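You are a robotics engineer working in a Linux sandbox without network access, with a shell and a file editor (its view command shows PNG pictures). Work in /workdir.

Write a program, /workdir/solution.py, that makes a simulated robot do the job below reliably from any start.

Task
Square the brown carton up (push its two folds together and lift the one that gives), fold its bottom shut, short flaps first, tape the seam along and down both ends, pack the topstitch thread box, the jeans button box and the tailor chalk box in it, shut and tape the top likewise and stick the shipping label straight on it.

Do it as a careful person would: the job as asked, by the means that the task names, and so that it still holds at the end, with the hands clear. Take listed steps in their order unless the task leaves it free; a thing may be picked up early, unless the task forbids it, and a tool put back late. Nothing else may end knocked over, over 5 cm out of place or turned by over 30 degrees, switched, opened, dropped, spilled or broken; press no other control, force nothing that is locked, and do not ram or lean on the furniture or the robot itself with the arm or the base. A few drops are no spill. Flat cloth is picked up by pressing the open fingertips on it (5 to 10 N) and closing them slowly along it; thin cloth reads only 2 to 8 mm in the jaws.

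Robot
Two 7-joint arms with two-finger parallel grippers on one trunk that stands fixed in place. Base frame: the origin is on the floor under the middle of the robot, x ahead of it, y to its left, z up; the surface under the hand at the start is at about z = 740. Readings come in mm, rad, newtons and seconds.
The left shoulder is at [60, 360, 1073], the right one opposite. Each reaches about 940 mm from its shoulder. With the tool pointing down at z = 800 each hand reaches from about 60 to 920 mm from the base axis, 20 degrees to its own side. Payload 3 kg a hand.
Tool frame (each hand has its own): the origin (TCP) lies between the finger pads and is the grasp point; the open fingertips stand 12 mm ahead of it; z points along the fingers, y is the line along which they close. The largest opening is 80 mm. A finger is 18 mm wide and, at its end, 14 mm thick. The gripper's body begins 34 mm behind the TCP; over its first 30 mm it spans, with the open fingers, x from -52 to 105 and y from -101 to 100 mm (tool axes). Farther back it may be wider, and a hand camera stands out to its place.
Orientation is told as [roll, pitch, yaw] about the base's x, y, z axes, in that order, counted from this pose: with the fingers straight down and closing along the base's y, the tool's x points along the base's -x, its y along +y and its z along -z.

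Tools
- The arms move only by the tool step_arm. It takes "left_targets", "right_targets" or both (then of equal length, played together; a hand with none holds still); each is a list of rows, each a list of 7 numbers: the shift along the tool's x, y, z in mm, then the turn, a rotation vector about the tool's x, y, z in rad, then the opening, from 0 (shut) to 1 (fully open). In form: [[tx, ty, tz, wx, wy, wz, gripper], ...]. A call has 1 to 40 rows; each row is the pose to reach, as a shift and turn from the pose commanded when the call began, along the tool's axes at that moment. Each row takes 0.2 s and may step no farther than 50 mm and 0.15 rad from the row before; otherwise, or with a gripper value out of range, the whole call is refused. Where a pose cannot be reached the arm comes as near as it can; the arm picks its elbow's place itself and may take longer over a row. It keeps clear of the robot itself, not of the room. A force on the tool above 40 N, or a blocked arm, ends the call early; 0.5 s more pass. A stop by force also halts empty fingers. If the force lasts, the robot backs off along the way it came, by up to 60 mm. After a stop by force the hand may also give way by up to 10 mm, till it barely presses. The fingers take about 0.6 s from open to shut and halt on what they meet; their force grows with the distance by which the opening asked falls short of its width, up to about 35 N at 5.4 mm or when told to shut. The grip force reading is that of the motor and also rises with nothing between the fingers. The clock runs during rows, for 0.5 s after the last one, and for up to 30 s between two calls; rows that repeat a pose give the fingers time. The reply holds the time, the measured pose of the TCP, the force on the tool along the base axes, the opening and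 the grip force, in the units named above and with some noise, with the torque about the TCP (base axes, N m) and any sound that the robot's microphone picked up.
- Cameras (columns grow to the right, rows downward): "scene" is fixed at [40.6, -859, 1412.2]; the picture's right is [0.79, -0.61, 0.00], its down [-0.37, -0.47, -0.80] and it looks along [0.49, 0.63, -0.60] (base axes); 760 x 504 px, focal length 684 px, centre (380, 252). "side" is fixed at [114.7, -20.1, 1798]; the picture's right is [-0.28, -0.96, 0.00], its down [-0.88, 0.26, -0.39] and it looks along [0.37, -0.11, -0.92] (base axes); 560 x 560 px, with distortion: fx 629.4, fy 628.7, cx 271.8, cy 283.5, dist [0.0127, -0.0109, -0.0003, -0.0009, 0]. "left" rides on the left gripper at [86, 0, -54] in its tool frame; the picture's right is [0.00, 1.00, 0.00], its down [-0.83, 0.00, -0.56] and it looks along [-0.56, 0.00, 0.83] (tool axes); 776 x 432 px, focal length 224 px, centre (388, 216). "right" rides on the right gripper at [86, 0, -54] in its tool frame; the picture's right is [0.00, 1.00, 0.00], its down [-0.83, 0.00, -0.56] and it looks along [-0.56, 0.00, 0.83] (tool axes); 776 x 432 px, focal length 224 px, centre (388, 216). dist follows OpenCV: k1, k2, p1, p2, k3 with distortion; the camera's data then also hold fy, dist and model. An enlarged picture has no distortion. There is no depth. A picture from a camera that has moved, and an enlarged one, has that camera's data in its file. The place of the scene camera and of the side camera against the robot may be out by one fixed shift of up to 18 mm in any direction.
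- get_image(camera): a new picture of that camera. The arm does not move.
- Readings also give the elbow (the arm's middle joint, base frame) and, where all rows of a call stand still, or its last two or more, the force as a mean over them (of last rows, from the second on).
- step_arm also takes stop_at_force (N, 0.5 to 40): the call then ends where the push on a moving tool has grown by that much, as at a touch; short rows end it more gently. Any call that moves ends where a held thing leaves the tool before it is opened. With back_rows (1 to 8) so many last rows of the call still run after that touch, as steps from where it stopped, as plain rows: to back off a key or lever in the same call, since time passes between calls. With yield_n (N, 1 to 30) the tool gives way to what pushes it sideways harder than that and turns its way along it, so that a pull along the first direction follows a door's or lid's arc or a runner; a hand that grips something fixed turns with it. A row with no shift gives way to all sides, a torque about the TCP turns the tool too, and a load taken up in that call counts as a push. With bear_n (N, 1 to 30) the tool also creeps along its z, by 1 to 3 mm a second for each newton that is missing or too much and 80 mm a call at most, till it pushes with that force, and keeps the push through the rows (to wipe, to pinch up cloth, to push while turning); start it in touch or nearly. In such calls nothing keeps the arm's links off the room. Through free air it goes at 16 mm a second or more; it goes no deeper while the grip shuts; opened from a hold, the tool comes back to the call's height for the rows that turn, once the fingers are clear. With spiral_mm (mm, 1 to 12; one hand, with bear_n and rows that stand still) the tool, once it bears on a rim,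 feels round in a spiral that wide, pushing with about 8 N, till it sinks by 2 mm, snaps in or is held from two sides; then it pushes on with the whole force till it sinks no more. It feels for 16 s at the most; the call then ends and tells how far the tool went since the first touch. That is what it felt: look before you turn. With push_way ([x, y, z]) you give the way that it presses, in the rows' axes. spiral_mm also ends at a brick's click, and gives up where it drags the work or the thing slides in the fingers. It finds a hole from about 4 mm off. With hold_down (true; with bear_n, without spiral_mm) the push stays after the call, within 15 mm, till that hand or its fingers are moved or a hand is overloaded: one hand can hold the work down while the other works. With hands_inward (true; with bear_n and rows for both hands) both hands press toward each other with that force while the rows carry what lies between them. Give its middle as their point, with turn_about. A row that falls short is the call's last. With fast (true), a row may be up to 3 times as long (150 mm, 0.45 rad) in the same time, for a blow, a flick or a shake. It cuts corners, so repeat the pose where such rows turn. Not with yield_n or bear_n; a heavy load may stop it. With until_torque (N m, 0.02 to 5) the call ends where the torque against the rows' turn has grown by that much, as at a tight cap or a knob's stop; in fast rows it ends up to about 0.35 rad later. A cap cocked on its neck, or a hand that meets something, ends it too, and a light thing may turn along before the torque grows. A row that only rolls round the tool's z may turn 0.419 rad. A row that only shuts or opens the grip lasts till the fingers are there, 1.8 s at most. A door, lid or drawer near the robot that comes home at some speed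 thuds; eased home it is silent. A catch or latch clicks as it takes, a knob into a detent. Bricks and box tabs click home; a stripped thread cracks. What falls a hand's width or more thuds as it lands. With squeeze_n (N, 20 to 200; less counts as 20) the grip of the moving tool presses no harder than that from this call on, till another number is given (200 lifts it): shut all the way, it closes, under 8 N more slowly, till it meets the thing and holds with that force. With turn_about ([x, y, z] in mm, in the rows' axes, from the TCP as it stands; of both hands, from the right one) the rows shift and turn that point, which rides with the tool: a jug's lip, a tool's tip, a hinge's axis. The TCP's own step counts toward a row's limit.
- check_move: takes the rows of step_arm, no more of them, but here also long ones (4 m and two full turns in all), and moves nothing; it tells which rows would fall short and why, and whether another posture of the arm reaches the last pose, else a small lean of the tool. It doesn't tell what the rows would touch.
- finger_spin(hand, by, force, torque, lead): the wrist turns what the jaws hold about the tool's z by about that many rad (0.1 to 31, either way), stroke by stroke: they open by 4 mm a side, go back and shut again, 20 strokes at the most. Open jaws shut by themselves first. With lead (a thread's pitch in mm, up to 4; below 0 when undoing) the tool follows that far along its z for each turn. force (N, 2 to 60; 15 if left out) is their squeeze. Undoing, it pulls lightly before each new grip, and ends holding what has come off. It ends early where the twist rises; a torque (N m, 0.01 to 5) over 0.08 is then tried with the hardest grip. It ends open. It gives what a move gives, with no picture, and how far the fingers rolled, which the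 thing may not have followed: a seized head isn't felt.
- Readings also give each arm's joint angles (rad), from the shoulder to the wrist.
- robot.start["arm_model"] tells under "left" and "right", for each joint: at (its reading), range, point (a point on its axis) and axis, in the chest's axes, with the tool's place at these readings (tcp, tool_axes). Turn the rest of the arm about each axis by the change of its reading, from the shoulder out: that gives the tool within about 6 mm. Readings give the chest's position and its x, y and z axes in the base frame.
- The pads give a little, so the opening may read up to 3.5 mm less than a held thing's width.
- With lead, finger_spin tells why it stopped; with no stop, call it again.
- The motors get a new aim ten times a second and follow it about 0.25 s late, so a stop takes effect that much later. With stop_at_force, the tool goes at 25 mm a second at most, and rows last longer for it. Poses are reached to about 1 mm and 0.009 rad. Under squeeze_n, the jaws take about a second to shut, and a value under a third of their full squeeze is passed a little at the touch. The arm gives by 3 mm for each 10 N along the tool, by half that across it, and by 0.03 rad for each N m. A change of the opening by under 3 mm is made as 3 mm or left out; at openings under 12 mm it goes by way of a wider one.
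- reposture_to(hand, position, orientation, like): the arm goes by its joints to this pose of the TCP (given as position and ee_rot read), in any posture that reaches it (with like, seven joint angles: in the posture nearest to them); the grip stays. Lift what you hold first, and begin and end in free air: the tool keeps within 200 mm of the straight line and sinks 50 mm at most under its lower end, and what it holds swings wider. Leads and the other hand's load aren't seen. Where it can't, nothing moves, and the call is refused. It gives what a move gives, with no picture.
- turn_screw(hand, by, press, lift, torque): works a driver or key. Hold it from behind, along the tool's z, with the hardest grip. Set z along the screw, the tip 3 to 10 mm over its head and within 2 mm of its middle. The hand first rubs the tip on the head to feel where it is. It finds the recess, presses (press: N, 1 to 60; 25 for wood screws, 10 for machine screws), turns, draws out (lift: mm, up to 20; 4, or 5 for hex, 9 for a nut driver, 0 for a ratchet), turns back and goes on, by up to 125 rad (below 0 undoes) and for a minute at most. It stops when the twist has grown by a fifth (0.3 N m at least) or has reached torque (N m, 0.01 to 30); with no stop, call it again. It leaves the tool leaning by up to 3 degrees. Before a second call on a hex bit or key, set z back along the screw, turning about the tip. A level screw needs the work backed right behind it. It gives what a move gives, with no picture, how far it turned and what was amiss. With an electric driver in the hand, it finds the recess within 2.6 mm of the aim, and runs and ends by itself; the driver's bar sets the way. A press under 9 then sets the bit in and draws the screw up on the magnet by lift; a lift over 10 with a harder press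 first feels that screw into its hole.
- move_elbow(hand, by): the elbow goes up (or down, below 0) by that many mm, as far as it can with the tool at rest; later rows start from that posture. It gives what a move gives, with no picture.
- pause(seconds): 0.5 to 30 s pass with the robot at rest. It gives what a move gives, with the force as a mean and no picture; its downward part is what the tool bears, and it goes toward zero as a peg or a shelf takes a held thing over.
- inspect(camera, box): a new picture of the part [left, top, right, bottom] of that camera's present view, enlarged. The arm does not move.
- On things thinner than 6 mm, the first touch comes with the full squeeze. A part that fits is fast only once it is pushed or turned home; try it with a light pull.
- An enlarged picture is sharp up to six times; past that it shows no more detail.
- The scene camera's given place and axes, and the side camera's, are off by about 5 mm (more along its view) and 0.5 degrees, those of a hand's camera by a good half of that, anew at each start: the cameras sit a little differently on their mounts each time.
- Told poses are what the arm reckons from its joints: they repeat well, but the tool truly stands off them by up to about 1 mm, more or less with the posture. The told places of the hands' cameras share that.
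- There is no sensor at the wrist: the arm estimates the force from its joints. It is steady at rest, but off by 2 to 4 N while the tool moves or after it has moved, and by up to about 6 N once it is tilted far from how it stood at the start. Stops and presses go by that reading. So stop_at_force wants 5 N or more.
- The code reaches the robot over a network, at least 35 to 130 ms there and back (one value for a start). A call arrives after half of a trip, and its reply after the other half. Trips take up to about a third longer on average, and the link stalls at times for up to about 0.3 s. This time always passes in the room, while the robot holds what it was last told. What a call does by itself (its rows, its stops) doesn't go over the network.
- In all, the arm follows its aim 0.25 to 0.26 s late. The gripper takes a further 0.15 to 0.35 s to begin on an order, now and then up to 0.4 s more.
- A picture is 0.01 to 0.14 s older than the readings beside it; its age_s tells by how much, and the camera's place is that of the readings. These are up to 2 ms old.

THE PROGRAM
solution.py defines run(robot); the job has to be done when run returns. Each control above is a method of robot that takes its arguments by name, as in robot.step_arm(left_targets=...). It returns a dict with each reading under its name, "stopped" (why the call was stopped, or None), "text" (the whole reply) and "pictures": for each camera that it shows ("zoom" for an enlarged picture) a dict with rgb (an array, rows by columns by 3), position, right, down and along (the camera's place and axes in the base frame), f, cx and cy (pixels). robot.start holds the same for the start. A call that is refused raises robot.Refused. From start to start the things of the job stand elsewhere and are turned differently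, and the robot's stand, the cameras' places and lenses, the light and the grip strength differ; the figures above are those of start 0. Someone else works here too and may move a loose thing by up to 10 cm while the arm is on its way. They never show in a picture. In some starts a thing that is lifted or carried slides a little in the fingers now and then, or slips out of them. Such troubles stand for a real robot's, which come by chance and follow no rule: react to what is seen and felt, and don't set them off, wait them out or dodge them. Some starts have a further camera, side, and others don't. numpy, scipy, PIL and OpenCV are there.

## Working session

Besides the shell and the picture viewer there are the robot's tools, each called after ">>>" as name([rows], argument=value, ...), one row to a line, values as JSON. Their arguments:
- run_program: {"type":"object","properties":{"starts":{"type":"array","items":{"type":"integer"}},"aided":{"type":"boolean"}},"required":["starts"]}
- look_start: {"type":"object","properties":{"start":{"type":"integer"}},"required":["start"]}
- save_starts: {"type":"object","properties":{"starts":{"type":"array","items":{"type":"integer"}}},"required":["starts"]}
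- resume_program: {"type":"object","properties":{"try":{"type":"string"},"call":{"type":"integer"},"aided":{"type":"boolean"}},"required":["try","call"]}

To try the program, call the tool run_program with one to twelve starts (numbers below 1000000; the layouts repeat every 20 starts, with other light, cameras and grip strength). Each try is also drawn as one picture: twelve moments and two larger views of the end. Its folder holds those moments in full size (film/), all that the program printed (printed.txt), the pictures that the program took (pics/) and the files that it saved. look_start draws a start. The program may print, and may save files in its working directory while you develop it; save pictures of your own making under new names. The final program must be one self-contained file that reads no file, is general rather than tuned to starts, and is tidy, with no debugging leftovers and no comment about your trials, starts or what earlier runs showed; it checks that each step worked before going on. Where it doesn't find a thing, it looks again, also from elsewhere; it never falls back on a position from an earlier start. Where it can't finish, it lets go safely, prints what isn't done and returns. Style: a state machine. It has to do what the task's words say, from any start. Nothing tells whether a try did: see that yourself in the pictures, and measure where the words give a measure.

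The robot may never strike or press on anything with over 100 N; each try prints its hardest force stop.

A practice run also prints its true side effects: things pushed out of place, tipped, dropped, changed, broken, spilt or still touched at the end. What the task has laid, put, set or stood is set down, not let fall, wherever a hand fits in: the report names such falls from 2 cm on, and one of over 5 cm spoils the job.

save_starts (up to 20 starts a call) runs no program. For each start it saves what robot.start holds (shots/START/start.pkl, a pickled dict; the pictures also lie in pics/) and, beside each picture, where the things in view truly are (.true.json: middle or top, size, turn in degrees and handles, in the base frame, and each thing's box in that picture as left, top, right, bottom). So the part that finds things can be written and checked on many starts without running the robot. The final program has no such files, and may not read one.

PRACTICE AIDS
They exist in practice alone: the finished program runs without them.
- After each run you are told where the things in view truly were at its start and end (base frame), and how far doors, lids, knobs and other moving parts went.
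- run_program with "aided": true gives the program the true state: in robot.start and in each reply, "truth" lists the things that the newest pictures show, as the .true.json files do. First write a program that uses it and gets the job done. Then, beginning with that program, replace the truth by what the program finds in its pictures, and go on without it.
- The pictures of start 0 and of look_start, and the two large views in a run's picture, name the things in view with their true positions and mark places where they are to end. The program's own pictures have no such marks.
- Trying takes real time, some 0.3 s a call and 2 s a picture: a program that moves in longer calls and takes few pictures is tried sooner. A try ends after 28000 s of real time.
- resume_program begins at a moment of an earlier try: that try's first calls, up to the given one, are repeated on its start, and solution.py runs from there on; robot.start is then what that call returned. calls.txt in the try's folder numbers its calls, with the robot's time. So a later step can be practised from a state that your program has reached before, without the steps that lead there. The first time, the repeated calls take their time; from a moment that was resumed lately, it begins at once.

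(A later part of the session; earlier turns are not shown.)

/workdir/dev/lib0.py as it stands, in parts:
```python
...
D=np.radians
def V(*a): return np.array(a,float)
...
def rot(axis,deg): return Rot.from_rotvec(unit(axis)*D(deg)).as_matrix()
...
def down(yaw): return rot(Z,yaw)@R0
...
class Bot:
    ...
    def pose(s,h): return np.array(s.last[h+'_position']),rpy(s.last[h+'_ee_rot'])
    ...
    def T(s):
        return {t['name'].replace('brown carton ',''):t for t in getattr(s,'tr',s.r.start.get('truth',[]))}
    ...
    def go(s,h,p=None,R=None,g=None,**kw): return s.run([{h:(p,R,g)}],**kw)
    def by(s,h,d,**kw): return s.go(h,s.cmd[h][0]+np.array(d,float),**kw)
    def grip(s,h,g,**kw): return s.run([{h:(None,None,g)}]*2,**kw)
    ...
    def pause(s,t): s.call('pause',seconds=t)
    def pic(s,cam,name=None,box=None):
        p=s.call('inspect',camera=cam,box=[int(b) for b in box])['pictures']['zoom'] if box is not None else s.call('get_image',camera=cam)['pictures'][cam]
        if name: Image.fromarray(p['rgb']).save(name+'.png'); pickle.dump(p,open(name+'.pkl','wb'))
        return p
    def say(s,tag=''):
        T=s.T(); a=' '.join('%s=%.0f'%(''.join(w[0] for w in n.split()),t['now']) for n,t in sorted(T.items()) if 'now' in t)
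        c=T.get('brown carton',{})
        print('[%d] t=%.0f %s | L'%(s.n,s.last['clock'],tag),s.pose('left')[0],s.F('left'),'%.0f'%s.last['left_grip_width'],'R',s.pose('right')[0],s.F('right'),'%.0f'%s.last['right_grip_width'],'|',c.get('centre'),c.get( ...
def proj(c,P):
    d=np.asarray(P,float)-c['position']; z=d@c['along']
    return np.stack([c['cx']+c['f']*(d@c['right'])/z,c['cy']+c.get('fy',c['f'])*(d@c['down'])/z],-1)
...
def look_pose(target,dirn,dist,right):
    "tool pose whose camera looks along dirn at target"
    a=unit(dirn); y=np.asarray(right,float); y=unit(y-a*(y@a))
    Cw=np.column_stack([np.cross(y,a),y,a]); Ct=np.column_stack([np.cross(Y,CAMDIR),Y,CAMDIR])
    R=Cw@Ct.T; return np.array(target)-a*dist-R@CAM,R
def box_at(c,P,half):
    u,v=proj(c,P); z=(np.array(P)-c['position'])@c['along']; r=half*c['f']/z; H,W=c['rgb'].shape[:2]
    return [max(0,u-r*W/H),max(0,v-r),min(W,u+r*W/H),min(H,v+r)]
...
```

>>> resume_program(try="007_start7", call=10, aided=true)

```text
start 7: the program ran to its end; ended at 75 s after 31 calls; force stops 0; side effects: kit gun is still touched; picture: runs/011_start7/film.png
truly, at the start (base frame, mm): brown carton middle [485.0, -200.0, 742.0], turned -90.0 degrees; topstitch thread box middle [515.0, 164.0, 757.0], turned 78.0 degrees; brown carton inside top [440.0, -200.0, 818.0], turned -90.0 degrees; jeans button box middle [348.0, -5.0, 755.0], turned -48.0 degrees; tailor chalk box middle [327.0, 236.0, 752.0], turned 91.0 degrees; shipping label middle [595.0, 80.0, 815.0], turned -90.0 degrees; label feeder middle [621.0, 80.0, 777.0], turned -90.0 degrees; brown carton back top flap middle [574.0, -350.0, 751.0], turned to 0.0 degrees (shut 90.0, open 0.0); brown carton front top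 flap middle [574.0, -200.0, 742.0], turned to 0.0 degrees (shut 90.0, open 0.0); brown carton left top flap middle [570.0, -165.0, 748.0], turned to 0.0 degrees (shut 90.0, open 0.0); brown carton back wall middle [485.0, -350.0, 751.0], turned to 178.0 degrees (shut 90.0, open 0.0); carton leaflet middle [814.0, -250.0, 873.0], turned -90.0 degrees; brown carton right top flap middle [570.0, -385.0, 744.0], turned to -0.0 degrees (shut 90.0, open 0.0); brown carton left wall middle [485.0, -165.0, 748.0], turned to 2.0 degrees (shut 90.0, open 0.0); brown carton right wall middle [485.0, -385.0, 744.0], turned to 2.0 degrees (shut 90.0, open 0.0); brown carton back bottom flap middle [396.0, -350.0, 751.0], turned to 0.0 degrees (shut 90.0, open 0.0)
truly, at the end (base frame, mm): brown carton middle [485.0, -200.0, 742.0], turned -90.0 degrees; topstitch thread box middle [515.0, 164.0, 757.0], turned 78.0 degrees; brown carton inside top [440.0, -200.0, 818.0], turned -90.0 degrees; jeans button box middle [348.0, -5.0, 755.0], turned -48.0 degrees; tailor chalk box middle [327.0, 236.0, 752.0], turned 91.0 degrees; shipping label middle [595.0, 80.0, 815.0], turned -90.0 degrees; red tape gun middle [383.0, -172.0, 967.0], turned -7.0 degrees; brown carton left bottom flap middle [400.0, -165.0, 748.0], turned to 0.0 degrees (shut 90.0, open 0.0); brown carton front bottom flap middle [396.0, -200.0, 742.0], turned to 0.0 degrees (shut 90.0, open 0.0); brown carton left wall middle [485.0, -165.0, 748.0], turned to 2.0 degrees (shut 90.0, open 0.0); brown carton back bottom flap middle [396.0, -350.0, 751.0], turned to 0.0 degrees (shut 90.0, open 0.0); label feeder middle [621.0, 80.0, 777.0], turned -90.0 degrees; brown carton left top flap middle [570.0, -165.0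, 748.0], turned to 0.0 degrees (shut 90.0, open 0.0); brown carton right bottom flap middle [400.0, -385.0, 744.0], turned to 0.0 degrees (shut 90.0, open 0.0); brown carton back wall middle [485.0, -350.0, 751.0], turned to 178.0 degrees (shut 90.0, open 0.0); brown carton front top flap middle [574.0, -200.0, 742.0], turned to 0.0 degrees (shut 90.0, open 0.0)
truly, parts that move: brown carton back top flap turns from 90 (shut) to 0 (open) degrees: 0 at the start, 0 to 0 on the way, 0 at the end; brown carton front top flap turns from 90 (shut) to 0 (open) degrees: 0 at the start, 0 to 0 on the way, 0 at the end; brown carton left top flap turns from 90 (shut) to 0 (open) degrees: 0 at the start, 0 to 0 on the way, 0 at the end; brown carton back wall turns from 90 (shut) to 0 (open) degrees: 178 at the start, 178 to 178 on the way, 178 at the end; brown carton right top flap turns from 90 (shut) to 0 (open) degrees: -0 at the start, -0 to -0 on the way, 0 at the end; brown carton left wall turns from 90 (shut) to 0 (open) degrees: 2 at the start, 2 to 2 on the way, 2 at the end; brown carton right wall turns from 90 (shut) to 0 (open) degrees: 2 at the start, 2 to 2 on the way, 2 at the end; brown carton back bottom flap turns from 90 (shut) to 0 (open) degrees: 0 at the start, 0 to 0 on the way, 0 at the end
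799.2] F [-0.5  0.8 -4. ] [0.53, 0.21, -0.56] 22.0 [-48.8  17.   -1.2] [45.   0.1 -0.2]
  [5] stopped: stopped in row 17 (right hand): the force on the tool changed by as much as was asked; the commanded pose now lies on the row's line, as far along as the tool got
[6] touch roller [ 484.9 -431.6  761.2] F [-0.7 -0.1  0.8] [-0.11, 0.43, -0.45] 21.8 [-48.7  17.4  -0.4] [45.2 -0.3 -0.6]
752.6090741887614
[8] press roller [ 484.2 -431.8  756.8] F [-0.6  2.   6.2] [-0.76, 0.48, -0.49] 22.3 [-48.9  19.   -1.1] [44.2 -0.5 -1.2]
[10] c roller [ 483.9 -372.5  757.8] F [-0.7 -1.4  4.3] [-0.83, 0.31, -0.29] 22.4 [-48.2  18.8  -0.9] [44.4 -1.7 -0.9]
[12] d roller [ 484.1 -358.7  790.8] F [-0.2  1.2 -4. ] [0.47, 0.43, -0.58] 22.0 [-49.2  17.1  -0.9] [44.2 -0.3 -0.9]
  [15] ['right hand out of reach, approached as far as the arm can: row 20 (row 20: joint 2, 5, 6 at its end (1 is at the shoulder); short by 5.0 mm and 0.087 rad)']
[16] a roller [ 501.9 -181.4  860.9] F [ 1.3  2.9 -7.4] [0.43, 0.6, 0.06] 22.0 [-49.7  16.6  -0.7] [44.4 -0.7 -0.8]
  [17] right off by 49 mm 0.09 rad ['right hand out of reach, approached as far as the arm can: row 2 (row 2: joint 2, 5, 6 at its end (1 is at the shoulder); short by 21.0 mm and 0.017 rad)', "right joints allow a turn about the tool's z of: [4.014, -1.571]"]
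  [17] ['right hand out of reach, approached as far as the arm can: row 2 (row 2: joint 2, 5, 6 at its end (1 is at the shoulder); short by 21.0 mm and 0.017 rad)']
[18] a roller [ 499.9 -185.3  824. ] F [-0.6  2.3 -6.2] [0.3, 0.52, -0.08] 22.0 [-48.8  17.    0.1] [43.9 -0.  -0.4]
  [19] right off by 51 mm 0.10 rad ["right joints allow a turn about the tool's z of: [0.0, 0.0]"]
[20] touch roller [ 498.8 -188.7  800.5] F [-1.2  2.6 -6.2] [0.27, 0.54, -0.11] 22.0 [-49.6  17.3  -0.3] [43.8 -0.6 -1.2]
747.0
  [21] right off by 51 mm 0.10 rad ["right joints allow a turn about the tool's z of: [0.0, 0.0]"]
[22] press roller [ 498.8 -188.7  797.7] F [-0.9  3.6 -6. ] [0.28, 0.57, -0.05] 22.0 [-49.7  17.2  -0.3] [44.5 -0.2 -1.2]
  [25] right off by 49 mm 0.09 rad ["right joints allow a turn about the tool's z of: [4.189, -1.396]"]
[26] c roller [ 420.  -180.2  795.9] F [ 0.   1.3 -6.5] [0.47, 0.57, -0.11] 22.0 [-49.9  17.1  -0.5] [44.3 -0.3 -0.5]
  [27] right off by 49 mm 0.09 rad ["right joints allow a turn about the tool's z of: [4.014, -1.571]"]
[28] d roller [ 420.1 -179.3  825.9] F [-0.8  2.8 -5.8] [0.24, 0.59, -0.27] 22.0 [-49.9  17.   -0.4] [44.3 -0.4 -0.4]
60.37578058242798
```

```bash
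cd /workdir; dev/mont -w 600 't?'
```

```text
/workdir/runs/011_start7 4
```

View /workdir/v/a.png

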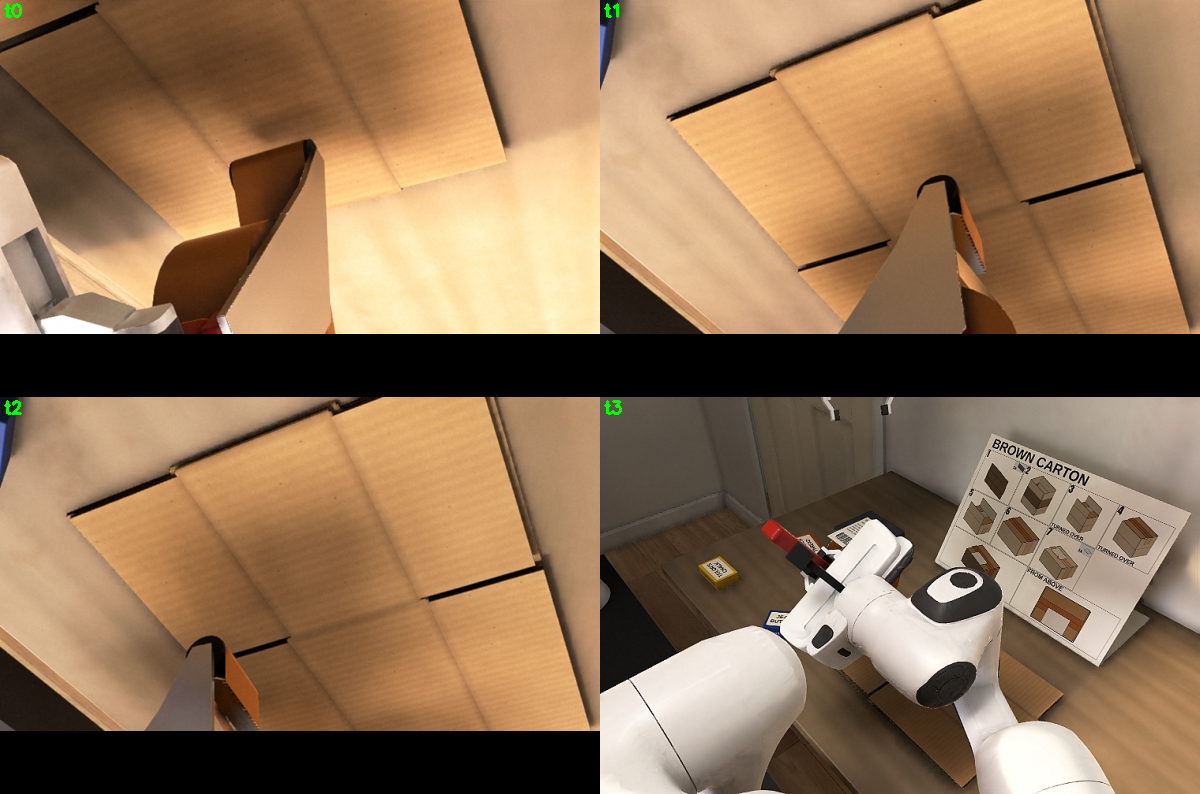

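```bash
cd /workdir
cat > dev/e6.py <<'E'
def run(robot):
    b=Bot(robot)
    P=V(480,-130,1000)
    p,R=look_pose(P+Z*70,V(0,-1,0),430,X)
    b.run([{'left':(p,R),'right':(P,down(0),0.)}])
    for i,yaw in enumerate((0,90,-90)):
        b.go('right',P,down(yaw),float(i>0))
        q=b.pic('left') if i==0 else q
        z=b.pic('left','h%d'%i,box_at(q,P+Z*110,150)); b.say()
        print(b.pose('right'))
E
dev/mk e6.py
```

```text
(no output)
```

>>> run_program(starts=[7])

```text
start 7: the program ran to its end; ended at 16 s after 9 calls; force stops 0; side effects: none; picture: runs/012_start7/film.png
truly, at the start (base frame, mm): brown carton middle [485.0, -200.0, 742.0], turned -90.0 degrees; topstitch thread box middle [515.0, 164.0, 757.0], turned 78.0 degrees; brown carton inside top [440.0, -200.0, 818.0], turned -90.0 degrees; jeans button box middle [348.0, -5.0, 755.0], turned -48.0 degrees; tailor chalk box middle [327.0, 236.0, 752.0], turned 91.0 degrees; shipping label middle [595.0, 80.0, 815.0], turned -90.0 degrees; label feeder middle [621.0, 80.0, 777.0], turned -90.0 degrees; brown carton back top flap middle [574.0, -350.0, 751.0], turned to 0.0 degrees (shut 90.0, open 0.0); brown carton front top flap middle [574.0, -200.0, 742.0], turned to 0.0 degrees (shut 90.0, open 0.0); brown carton left top flap middle [570.0, -165.0, 748.0], turned to 0.0 degrees (shut 90.0, open 0.0); brown carton back wall middle [485.0, -350.0, 751.0], turned to 178.0 degrees (shut 90.0, open 0.0); carton leaflet middle [814.0, -250.0, 873.0], turned -90.0 degrees; brown carton right top flap middle [570.0, -385.0, 744.0], turned to -0.0 degrees (shut 90.0, open 0.0); brown carton left wall middle [485.0, -165.0, 748.0], turned to 2.0 degrees (shut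 90.0, open 0.0); brown carton right wall middle [485.0, -385.0, 744.0], turned to 2.0 degrees (shut 90.0, open 0.0); brown carton back bottom flap middle [396.0, -350.0, 751.0], turned to 0.0 degrees (shut 90.0, open 0.0)
truly, at the end (base frame, mm): brown carton middle [485.0, -200.0, 742.0], turned -90.0 degrees; topstitch thread box middle [515.0, 164.0, 757.0], turned 78.0 degrees; brown carton inside top [440.0, -200.0, 818.0], turned -90.0 degrees; jeans button box middle [348.0, -5.0, 755.0], turned -48.0 degrees; tailor chalk box middle [327.0, 236.0, 752.0], turned 91.0 degrees; shipping label middle [595.0, 80.0, 815.0], turned -90.0 degrees; brown carton left wall middle [485.0, -165.0, 748.0], turned to 2.0 degrees (shut 90.0, open 0.0); brown carton left bottom flap middle [400.0, -165.0, 748.0], turned to 0.0 degrees (shut 90.0, open 0.0); brown carton left top flap middle [570.0, -165.0, 748.0], turned to 0.0 degrees (shut 90.0, open 0.0); brown carton front bottom flap middle [396.0, -200.0, 742.0], turned to 0.0 degrees (shut 90.0, open 0.0); brown carton front top flap middle [574.0, -200.0, 742.0], turned to 0.0 degrees (shut 90.0, open 0.0); brown carton back wall middle [485.0, -350.0, 751.0], turned to 178.0 degrees (shut 90.0, open 0.0); label feeder middle [621.0, 80.0, 777.0], turned -90.0 degrees; brown carton back bottom flap middle [396.0, -350.0, 751.0], turned to 0.0 degrees (shut 90.0, open 0.0); brown carton back top flap middle [574.0, -350.0, 751.0], turned to 0.0 degrees (shut 90.0, open 0.0); brown carton right wall middle [485.0, -385.0, 744.0], turned to 2.0 degrees (shut 90.0, open 0.0)
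truly, parts that move: brown carton back top flap turns from 90 (shut) to 0 (open) degrees: 0 at the start, 0 to 0 on the way, 0 at the end; brown carton front top flap turns from 90 (shut) to 0 (open) degrees: 0 at the start, 0 to 0 on the way, 0 at the end; brown carton left top flap turns from 90 (shut) to 0 (open) degrees: 0 at the start, 0 to 0 on the way, 0 at the end; brown carton back wall turns from 90 (shut) to 0 (open) degrees: 178 at the start, 178 to 178 on the way, 178 at the end; brown carton right top flap turns from 90 (shut) to 0 (open) degrees: -0 at the start, -0 to -0 on the way, -0 at the end; brown carton left wall turns from 90 (shut) to 0 (open) degrees: 2 at the start, 2 to 2 on the way, 2 at the end; brown carton right wall turns from 90 (shut) to 0 (open) degrees: 2 at the start, 2 to 2 on the way, 2 at the end; brown carton back bottom flap turns from 90 (shut) to 0 (open) degrees: 0 at the start, 0 to 0 on the way, 0 at the end
[4] t=4  | L [ 479.6  206.8 1110.7] [-1.   1.8 -1.1] 80 R [ 479.5 -130.3 1000.1] [ 1.1  0.2 -0.8] 0 | None None None 
(array([ 479.5, -130.3, 1000.1]), array([[-1.,  0., -0.],
       [ 0.,  1.,  0.],
       [ 0.,  0., -1.]]))
[6] t=8  | L [ 479.6  206.8 1110.7] [-0.9  1.9 -1.1] 80 R [ 479.6 -130.1 1000. ] [ 0.1  0.1 -0.7] 80 | None None None 
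(array([ 479.6, -130.1, 1000. ]), array([[ 0., -1., -0.],
       [-1., -0., -0.],
       [ 0.,  0., -1.]]))
[9] t=15  | L [ 479.6  206.8 1110.7] [-1.   1.8 -0.9] 80 R [ 480.  -130.6  999.8] [-0.5 -0.1 -1. ] 80 | None None None 
(array([ 480. , -130.6,  999.8]), array([[ 0.,  1., -0.],
       [ 1., -0., -0.],
       [-0., -0., -1.]]))
```

```bash
cd /workdir; cat > /tmp/m.py <<'E'
exec(open('dev/lib0.py').read())
import glob
d=sorted(glob.glob('runs/*'))[-1]+'/'
ims=[]
for i in range(3):
    c=pickle.load(open(d+'h%d.pkl'%i,'rb'))
    xs,zs=np.meshgrid(np.arange(-140,140,0.5),np.arange(240,-30,-0.5))
    P=np.stack([480+xs,-130+0*xs,1000+zs],-1); uv=proj(c,P).astype('float32')
    im=cv2.remap(c['rgb'][:,:,::-1].copy(),uv[...,0],uv[...,1],1)
    for x in range(-140,140,20): cv2.line(im,((x+140)*2,0),((x+140)*2,540),(0,255,0) if x==0 else (90,200,200),1) if x%100==0 else cv2.line(im,((x+140)*2,520),((x+140)*2,540),(0,255,255),1)
    for z in range(-20,240,20): cv2.line(im,(0,(240-z)*2),(560 if z%100==0 else 20,(240-z)*2),(90,200,200),1)
    ims.append(im)
cv2.imwrite('v/a.png',np.hstack(ims))
E
python3 /tmp/m.py
```

```text
(no output)
```

View /workdir/v/a.png

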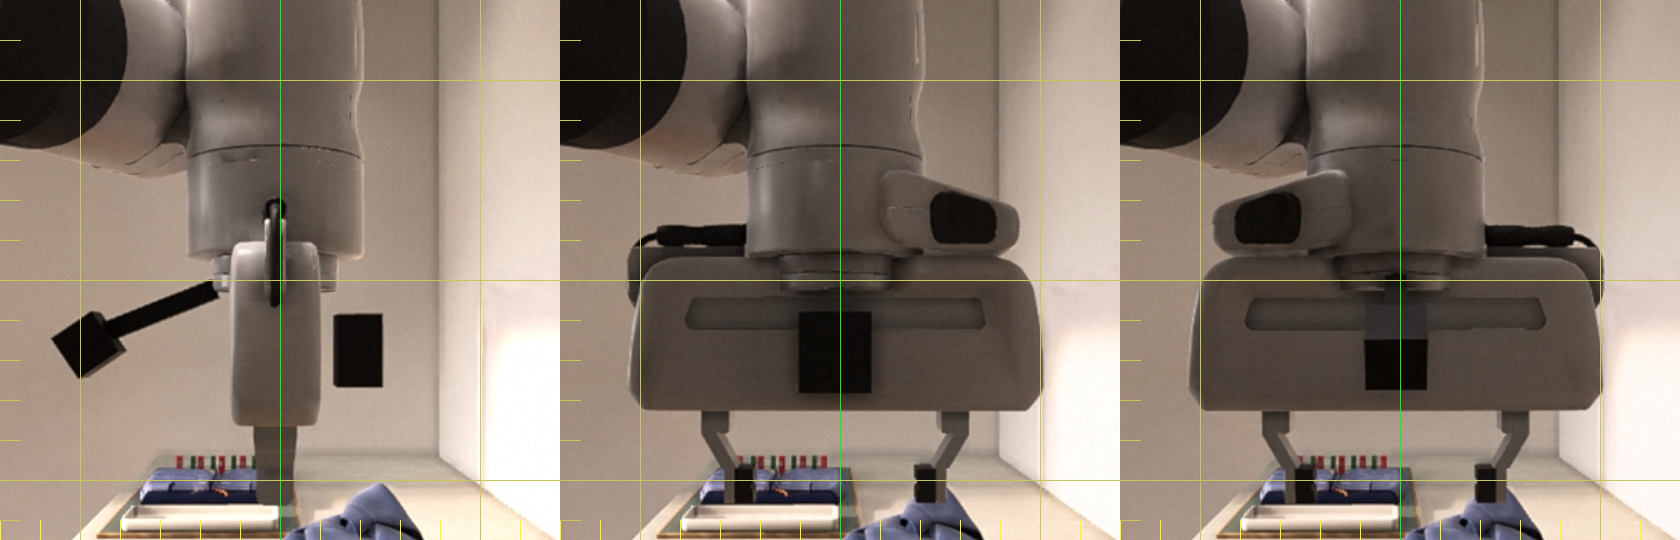

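```bash
cd /workdir
cat > dev/e7.py <<'E'
def run(robot):
    b=Bot(robot); t0=time.time()
    A=V(485,-90,740); B=V(485,-310,743); u=-Y; ax=np.cross(u,Z)
    b.run([{'left':(A-u*25+Z*120,down(-90),0.8),'right':(B+u*175+Z*120,down(90),0.8)},{'left':(A-u*16+Z*14,),'right':(B+u*168+Z*11,)}])
    b.by('left',u*5); pl=b.cmd['left'][0]
    b.by('right',-u*25,stop_at_force=6,v=2); b.pause(0.6); b.say('push')
    p0=b.cmd['right'][0]; print(p0)
    def st(th):
        sq=np.interp(th,[2,3,6,12,25,45,90],[2,6,12,11,6,4,4])
        lean=np.interp(th,[35,70],[0,30]); Rl=rot(ax,-lean*np.sign(np.cross(ax,Z)@u))
        piv=pl+u*9-Z*9
        return {'right':(p0+u*(150*np.cos(D(th))-150-sq)+Z*150*(np.sin(D(th))-np.sin(D(2))),),'left':(piv+Rl@(pl-piv)+Z*lean*0.3,Rl@down(-90))}
    for ths in ((3,6),(9,12),(18,25),(35,45),(52,60),(65,70),(75,80),(84,)):
        b.run([st(t) for t in ths],v=4,w=0.05); b.pause(0.6); b.say(str(ths[-1]))
    b.pic('scene','s0')
    for th in (75,65,55,45):
        b.run([{'right':st(th)['right']}],v=4); b.pause(0.6); b.say(str(th))
    b.by('right',u*40,v=5); b.pause(1); b.say('rel'); b.pause(20); b.say('rel')
    b.pic('scene','s1')
    print(time.time()-t0)
E
dev/mk e7.py
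```

```text
(no output)
```

>>> run_program(starts=[7], aided=true)

```text
start 7: the program ran to its end; ended at 74 s after 33 calls; force stops 0; side effects: kit carton left is still touched; picture: runs/013_start7/film.png
truly, at the start (base frame, mm): brown carton middle [485.0, -200.0, 742.0], turned -90.0 degrees; topstitch thread box middle [515.0, 164.0, 757.0], turned 78.0 degrees; brown carton inside top [440.0, -200.0, 818.0], turned -90.0 degrees; jeans button box middle [348.0, -5.0, 755.0], turned -48.0 degrees; tailor chalk box middle [327.0, 236.0, 752.0], turned 91.0 degrees; shipping label middle [595.0, 80.0, 815.0], turned -90.0 degrees; label feeder middle [621.0, 80.0, 777.0], turned -90.0 degrees; brown carton back top flap middle [574.0, -350.0, 751.0], turned to 0.0 degrees (shut 90.0, open 0.0); brown carton front top flap middle [574.0, -200.0, 742.0], turned to 0.0 degrees (shut 90.0, open 0.0); brown carton left top flap middle [570.0, -165.0, 748.0], turned to 0.0 degrees (shut 90.0, open 0.0); brown carton back wall middle [485.0, -350.0, 751.0], turned to 178.0 degrees (shut 90.0, open 0.0); carton leaflet middle [814.0, -250.0, 873.0], turned -90.0 degrees; brown carton right top flap middle [570.0, -385.0, 744.0], turned to -0.0 degrees (shut 90.0, open 0.0); brown carton left wall middle [485.0, -165.0, 748.0], turned to 2.0 degrees (shut 90.0, open 0.0); brown carton right wall middle [485.0, -385.0, 744.0], turned to 2.0 degrees (shut 90.0, open 0.0); brown carton back bottom flap middle [396.0, -350.0, 751.0], turned to 0.0 degrees (shut 90.0, open 0.0)
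truly, at the end (base frame, mm): brown carton middle [485.0, -198.0, 745.0], turned -90.0 degrees; topstitch thread box middle [515.0, 164.0, 757.0], turned 78.0 degrees; brown carton inside top [441.0, -200.0, 822.0], turned -90.0 degrees; jeans button box middle [348.0, -5.0, 755.0], turned -48.0 degrees; tailor chalk box middle [327.0, 236.0, 752.0], turned 91.0 degrees; shipping label middle [595.0, 80.0, 815.0], turned -90.0 degrees; brown carton left wall middle [485.0, -149.0, 793.0], turned to 35.5 degrees (shut 90.0, open 0.0); brown carton right wall middle [485.0, -371.0, 784.0], turned to 35.5 degrees (shut 90.0, open 0.0); brown carton left top flap middle [570.0, -149.0, 793.0], turned to 0.0 degrees (shut 90.0, open 0.0); brown carton left bottom flap middle [400.0, -149.0, 793.0], turned to 0.0 degrees (shut 90.0, open 0.0); brown carton back wall middle [485.0, -323.0, 832.0], turned to 144.5 degrees (shut 90.0, open 0.0); red tape gun middle [469.0, -571.0, 769.0], turned 10.0 degrees; brown carton right bottom flap middle [400.0, -371.0, 784.0], turned to -0.0 degrees (shut 90.0, open 0.0); brown carton right top flap middle [570.0, -371.0, 784.0], turned to -0.0 degrees (shut 90.0, open 0.0); brown carton front top flap middle [574.0, -198.0, 745.0], turned to -0.0 degrees (shut 90.0, open 0.0); brown carton front bottom flap middle [396.0, -198.0, 745.0], turned to 0.1 degrees (shut 90.0, open 0.0)
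truly, parts that move: brown carton back top flap turns from 90 (shut) to 0 (open) degrees: 0 at the start, 0 to 0 on the way, 0 at the end; brown carton front top flap turns from 90 (shut) to 0 (open) degrees: 0 at the start, 0 to 0 on the way, -0 at the end; brown carton left top flap turns from 90 (shut) to 0 (open) degrees: 0 at the start, 0 to 0 on the way, 0 at the end; brown carton back wall turns from 90 (shut) to 0 (open) degrees: 178 at the start, 93.3 to 178 on the way, 144.5 at the end; brown carton right top flap turns from 90 (shut) to 0 (open) degrees: -0 at the start, -0 to -0 on the way, -0 at the end; brown carton left wall turns from 90 (shut) to 0 (open) degrees: 2 at the start, 2 to 86.7 on the way, 35.5 at the end; brown carton right wall turns from 90 (shut) to 0 (open) degrees: 2 at the start, 2 to 86.7 on the way, 35.5 at the end; brown carton back bottom flap turns from 90 (shut) to 0 (open) degrees: 0 at the start, 0 to 0 on the way, 0 at the end
.1  -0.8] 64 | [486.0, -188.0, 748.0] -90.0 3 bw=178 fbf=0 ftf=0 lbf=0 ltf=0 lw=2 rbf=-0 rtf=-0 rw=2
[10] t=18 25 | L [486.9 -69.6 753.1] [-0.1 18.9  4. ] 64 R [ 485.7 -451.8  813.7] [  0.1 -21.5   1.5] 64 | [486.0, -187.0, 758.0] -90.0 8 bw=178 fbf=0 ftf=0 lbf=0 ltf=0 lw=2 rbf=-0 rtf=-0 rw=2
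[12] t=23 45 | L [486.5 -70.1 753.4] [ 0.4 12.7  0.1] 64 R [ 486.  -419.5  857.6] [ -0.4 -10.9   6. ] 64 | [486.0, -191.0, 743.0] -90.0 0 bbf=-0 btf=-0 bw=137 ftf=0 lbf=-0 ltf=-0 lw=43 rbf=-0 rtf=-0 rw=43
[14] t=27 60 | L [486.5 -69.5 754.9] [-0.  14.6 -1. ] 64 R [ 486.3 -388.6  883.7] [-0.7 -9.6 12. ] 64 | [486.0, -192.0, 745.0] -90.0 2 bbf=-0 btf=-0 bw=120 ftf=0 lbf=-0 ltf=0 lw=60 rbf=-0 rtf=-0 rw=60
[16] t=30 70 | L [486.6 -69.4 756.1] [-2.7 12.3 -3.7] 64 R [ 486.3 -364.1  896.1] [-1.5 -8.7 13.7] 64 | [486.0, -193.0, 746.0] -90.0 2 bbf=-0 btf=0 bw=108 ftf=0 lbf=-0 ltf=0 lw=72 rbf=-0 rtf=-0 rw=72
[18] t=34 80 | L [486.6 -69.6 756.2] [-2.1 11.1 -3.4] 64 R [ 486.6 -337.9  903.2] [-1.2 -7.1 17. ] 64 | [486.0, -193.0, 747.0] -90.0 3 bbf=0 btf=0 bw=97 ftf=0 lbf=-0 ltf=0 lw=83 rbf=-0 rtf=-0 rw=83
[20] t=36 84 | L [487.2 -67.9 756.7] [-0.8 16.3 -0.4] 64 R [ 486.7 -328.5  904.6] [-1.1 -9.6 14.7] 64 | [487.0, -194.0, 747.0] -90.0 3 bbf=0 btf=0 bw=93 ftf=0 lbf=-0 ltf=0 lw=87 rbf=-0 rtf=-0 rw=87
[23] t=40 75 | L [486.5 -70.5 756.3] [-0.9  7.7 -0.7] 64 R [ 486.9 -350.4  900.5] [-0.5 -4.2 15.6] 64 | [486.0, -194.0, 747.0] -90.0 3 bbf=0 btf=0 bw=102 ftf=0 lbf=-0 ltf=0 lw=78 rbf=-0 rtf=-0 rw=78
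[25] t=43 65 | L [486.6 -70.7 756.5] [-0.7  7.5 -0.7] 64 R [ 487.  -376.6  891.3] [ 2.1 -7.2 15. ] 64 | [487.0, -194.0, 747.0] -90.0 3 bbf=0 btf=0 bw=113 ftf=-0 lbf=-0 ltf=0 lw=67 rbf=-0 rtf=-0 rw=67
[27] t=46 55 | L [486.7 -70.6 756.4] [-0.6  7.8 -0.6] 64 R [ 486.7 -400.   877.3] [  0.9 -10.5  13.2] 64 | [487.0, -194.0, 746.0] -90.0 2 bbf=0 btf=0 bw=123 ftf=-0 lbf=-0 ltf=0 lw=57 rbf=-0 rtf=-0 rw=57
[29] t=49 45 | L [486.6 -70.1 756.3] [-0.9  8.9 -0.4] 64 R [ 486.5 -420.3  859.4] [  1.4 -10.   11.3] 64 | [487.0, -193.0, 746.0] -90.0 2 bbf=0 btf=0 bw=134 ftf=-0 lbf=0 ltf=0 lw=46 rbf=-0 rtf=-0 rw=46
[31] t=53 rel | L [485.9 -73.9 756.9] [0.  1.5 0.2] 64 R [ 485.  -456.3  854.9] [-0.2  0.6 -0.9] 64 | [485.0, -198.0, 745.0] -90.0 2 bw=144 fbf=0 ftf=-0 lbf=0 ltf=0 lw=36 rbf=-0 rtf=-0 rw=36
[32] t=74 rel | L [485.9 -73.9 757. ] [0.  1.5 0.2] 64 R [ 485.  -456.3  854.9] [-0.2  0.6 -0.9] 64 | [485.0, -198.0, 745.0] -90.0 2 bw=144 fbf=0 ftf=-0 lbf=0 ltf=0 lw=36 rbf=-0 rtf=-0 rw=36
92.71901631355286
```

```bash
cd /workdir; cat $(ls -d runs/* | tail -1)/printed.txt | cut -c1-200 | head -8
```

```text
  [3] stopped: stopped in row 10 (right hand): the force on the tool changed by as much as was asked; the commanded pose now lies on the row's line, as far along as the tool got
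[4] t=9 push | L [485.6 -76.8 753.7] [-0.4  2.3 -0.7] 64 R [ 485.  -464.6  754. ] [ 0.7 -0.2 -0.2] 64 | [485.0, -196.0, 742.0] -90.0 0 btf=0 bw=178 ftf=0 lbf=0 ltf=0 lw=2 rbf=-0 rtf=-0 rw=2
[ 485.  -464.6  754. ]
[6] t=12 6 | L [486.8 -70.7 753.3] [-0.1 15.9  3.8] 64 R [ 485.  -457.6  765. ] [  0.  -16.7  -0.5] 64 | [486.0, -189.0, 744.0] -90.0 1 btf=0 bw=178 ftf=0 lbf=0 ltf=0 lw=2 rbf=-0 rtf=-0 rw=2
[8] t=14 12 | L [487.  -70.2 753.2] [ 0.1 17.1  3.7] 64 R [ 485.5 -456.5  780.9] [ -0.5 -17.1  -0.8] 64 | [486.0, -188.0, 748.0] -90.0 3 bw=178 fbf=0 ftf=0 lbf=0 ltf=0 lw=2 rbf=-0 rtf=-0 rw=2
[10] t=18 25 | L [486.9 -69.6 753.1] [-0.1 18.9  4. ] 64 R [ 485.7 -451.8  813.7] [  0.1 -21.5   1.5] 64 | [486.0, -187.0, 758.0] -90.0 8 bw=178 fbf=0 ftf=0 lbf=0 ltf=0 lw=2 rbf=-0 rtf=-0 rw=2
[12] t=23 45 | L [486.5 -70.1 753.4] [ 0.4 12.7  0.1] 64 R [ 486.  -419.5  857.6] [ -0.4 -10.9   6. ] 64 | [486.0, -191.0, 743.0] -90.0 0 bbf=-0 btf=-0 bw=137 ftf=0 lbf=-0 ltf=-0 lw=43 rbf=-0 rtf=-0 r
[14] t=27 60 | L [486.5 -69.5 754.9] [-0.  14.6 -1. ] 64 R [ 486.3 -388.6  883.7] [-0.7 -9.6 12. ] 64 | [486.0, -192.0, 745.0] -90.0 2 bbf=-0 btf=-0 bw=120 ftf=0 lbf=-0 ltf=0 lw=60 rbf=-0 rtf=-0 rw=60
```

```bash
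cd /workdir
cat > dev/e8.py <<'E'
def run(robot):
    b=Bot(robot); t0=time.time(); u=-Y
    p0=V(485,-464.6,754)
    def P(th): return p0+u*(150*np.cos(D(th))-150-4)+Z*150*(np.sin(D(th))-np.sin(D(2)))
    b.cmd['right']=(P(84),down(90))
    for i in range(3): b.pause(30); b.say('hold')
    b.run([{'right':(P(t),)} for t in (75,65,55,45)],v=8)
    b.by('right',u*40,v=8); b.pause(1); b.say('rel'); b.pause(10); b.say('rel')
    print(time.time()-t0)
E
dev/mk e8.py
```

```text
(no output)
```

>>> resume_program(try="013_start7", call=20, aided=true)

```text
start 7: the program ran to its end; ended at 146 s after 7 calls; force stops 0; side effects: kit carton left is still touched; picture: runs/014_start7/film.png
truly, at the start (base frame, mm): brown carton middle [485.0, -200.0, 742.0], turned -90.0 degrees; topstitch thread box middle [515.0, 164.0, 757.0], turned 78.0 degrees; brown carton inside top [440.0, -200.0, 818.0], turned -90.0 degrees; jeans button box middle [348.0, -5.0, 755.0], turned -48.0 degrees; tailor chalk box middle [327.0, 236.0, 752.0], turned 91.0 degrees; shipping label middle [595.0, 80.0, 815.0], turned -90.0 degrees; label feeder middle [621.0, 80.0, 777.0], turned -90.0 degrees; brown carton back top flap middle [574.0, -350.0, 751.0], turned to 0.0 degrees (shut 90.0, open 0.0); brown carton front top flap middle [574.0, -200.0, 742.0], turned to 0.0 degrees (shut 90.0, open 0.0); brown carton left top flap middle [570.0, -165.0, 748.0], turned to 0.0 degrees (shut 90.0, open 0.0); brown carton back wall middle [485.0, -350.0, 751.0], turned to 178.0 degrees (shut 90.0, open 0.0); carton leaflet middle [814.0, -250.0, 873.0], turned -90.0 degrees; brown carton right top flap middle [570.0, -385.0, 744.0], turned to -0.0 degrees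 (shut 90.0, open 0.0); brown carton left wall middle [485.0, -165.0, 748.0], turned to 2.0 degrees (shut 90.0, open 0.0); brown carton right wall middle [485.0, -385.0, 744.0], turned to 2.0 degrees (shut 90.0, open 0.0); brown carton back bottom flap middle [396.0, -350.0, 751.0], turned to 0.0 degrees (shut 90.0, open 0.0)
truly, at the end (base frame, mm): brown carton middle [486.0, -193.0, 742.0], turned -90.0 degrees; topstitch thread box middle [515.0, 164.0, 757.0], turned 78.0 degrees; brown carton inside top [441.0, -193.0, 818.0], turned -90.0 degrees; jeans button box middle [348.0, -5.0, 755.0], turned -48.0 degrees; tailor chalk box middle [327.0, 236.0, 752.0], turned 91.0 degrees; shipping label middle [595.0, 80.0, 815.0], turned -90.0 degrees; brown carton left wall middle [486.0, -142.0, 790.0], turned to 37.1 degrees (shut 90.0, open 0.0); brown carton right wall middle [486.0, -365.0, 787.0], turned to 37.1 degrees (shut 90.0, open 0.0); brown carton left bottom flap middle [401.0, -142.0, 790.0], turned to 0.0 degrees (shut 90.0, open 0.0); brown carton left top flap middle [571.0, -142.0, 790.0], turned to 0.0 degrees (shut 90.0, open 0.0); red tape gun middle [469.0, -571.0, 769.0], turned 10.0 degrees; brown carton right bottom flap middle [401.0, -364.0, 787.0], turned to -0.0 degrees (shut 90.0, open 0.0); brown carton right top flap middle [571.0, -365.0, 787.0], turned to -0.0 degrees (shut 90.0, open 0.0); brown carton back wall middle [486.0, -313.0, 836.0], turned to 142.9 degrees (shut 90.0, open 0.0); brown carton front bottom flap middle [397.0, -193.0, 742.0], turned to 0.1 degrees (shut 90.0, open 0.0); brown carton front top flap middle [575.0, -194.0, 742.0], turned to 0.0 degrees (shut 90.0, open 0.0)
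truly, parts that move: brown carton back top flap turns from 90 (shut) to 0 (open) degrees: 0 at the start, 0 to 0 on the way, 0 at the end; brown carton front top flap turns from 90 (shut) to 0 (open) degrees: 0 at the start, 0 to 0 on the way, 0 at the end; brown carton left top flap turns from 90 (shut) to 0 (open) degrees: 0 at the start, 0 to 0 on the way, 0 at the end; brown carton back wall turns from 90 (shut) to 0 (open) degrees: 178 at the start, 89.6 to 178 on the way, 142.9 at the end; brown carton right top flap turns from 90 (shut) to 0 (open) degrees: -0 at the start, -0 to -0 on the way, -0 at the end; brown carton left wall turns from 90 (shut) to 0 (open) degrees: 2 at the start, 2 to 90.4 on the way, 37.1 at the end; brown carton right wall turns from 90 (shut) to 0 (open) degrees: 2 at the start, 2 to 90.4 on the way, 37.1 at the end; brown carton back bottom flap turns from 90 (shut) to 0 (open) degrees: 0 at the start, 0 to 0 on the way, 0 at the end
[1] t=67 hold | L [487.1 -69.1 756.7] [-0.4 14.8 -0.5] 64 R [ 487.  -328.2  904.8] [-0.7 -8.6 15.2] 64 | [487.0, -197.0, 747.0] -90.0 3 bbf=0 btf=0 bw=92 ftf=-0 lbf=-0 ltf=0 lw=88 rbf=-0 rtf=-0 rw=88
[2] t=98 hold | L [487.  -70.2 756.6] [-0.4 12.5 -0.6] 64 R [ 487.  -327.5  905.3] [-0.4 -7.2 15.9] 64 | [487.0, -200.0, 747.0] -90.0 3 bbf=0 btf=0 bw=91 ftf=-0 lbf=-0 ltf=0 lw=89 rbf=-0 rtf=-0 rw=89
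[3] t=128 hold | L [486.8 -70.8 756.4] [-0.3 10.3 -0.7] 64 R [ 487.1 -327.1  905.5] [-0.4 -5.9 16.4] 64 | [487.0, -203.0, 747.0] -90.0 3 bbf=0 btf=0 bw=90 ftf=-0 lbf=0 ltf=0 lw=90 rbf=-0 rtf=-0 rw=90
[6] t=135 rel | L [485.7 -73.7 757.6] [0.  1.1 1.4] 64 R [ 484.9 -455.8  854.9] [ 1.3  1.5 -0.3] 64 | [486.0, -193.0, 742.0] -90.0 0 bw=143 fbf=0 ftf=0 lbf=0 ltf=0 lw=37 rbf=-0 rtf=-0 rw=37
[7] t=146 rel | L [485.8 -73.7 757.6] [-0.   1.1  1.4] 64 R [ 484.9 -455.8  854.9] [ 1.3  1.5 -0.3] 64 | [486.0, -193.0, 742.0] -90.0 0 bw=143 fbf=0 ftf=0 lbf=0 ltf=0 lw=37 rbf=-0 rtf=-0 rw=37
136.7731773853302
```

```bash
cd /workdir
cat > dev/e9.py <<'E'
def run(robot):
    b=Bot(robot); t0=time.time(); u=-Y
    b.run([{'left':(V(485,-40,800),down(-90)),'right':(V(485,-480,900),)},{'left':(V(440,-20,960),None,1),'right':(V(520,-520,1060),None,1)}])
    b.pause(0.5); b.say('free'); T=b.T(); bw=np.array(T['back wall']['centre']); print(bw)
    hinge=bw+V(-50,70,1)   # pinch point on hinge line
    def pose(p,d=58,up=0):
        R=rot(Y,p-90)@down(-90); return hinge-R[:,2]*d+Z*up,R
    p,R=pose(20); edge=hinge-X*75
    b.go('left',edge-R[:,2]*45+Z*120,R); b.go('left',edge-R[:,2]*40+Z*20); b.pic('scene','s0'); print(b.last['left_joint angles'])
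    b.go('left',p,v=10); b.grip('left',0); b.say('pinch'); b.pic('scene','s1')
    # stand up: far lower edge stays on the table
    th=D(T['left wall']['now']); h=150*np.sin(th)+3
    foot=V(hinge[0]+175,hinge[1],740); h0=hinge.copy()
    for a in range(10,91,10):
        hinge=foot+rot(Y,a)@(h0-foot)+Z*(1 if a<90 else 3)-X*150*a/90
        p,R=pose(max(a,20+a*0.6)); b.go('left',p,R,v=20)
        if a%30==0: b.say(str(a)); print(b.last['left_joint angles'])
    b.pic('scene','s2')
    print(time.time()-t0)
E
dev/mk e9.py
```

```text
(no output)
```

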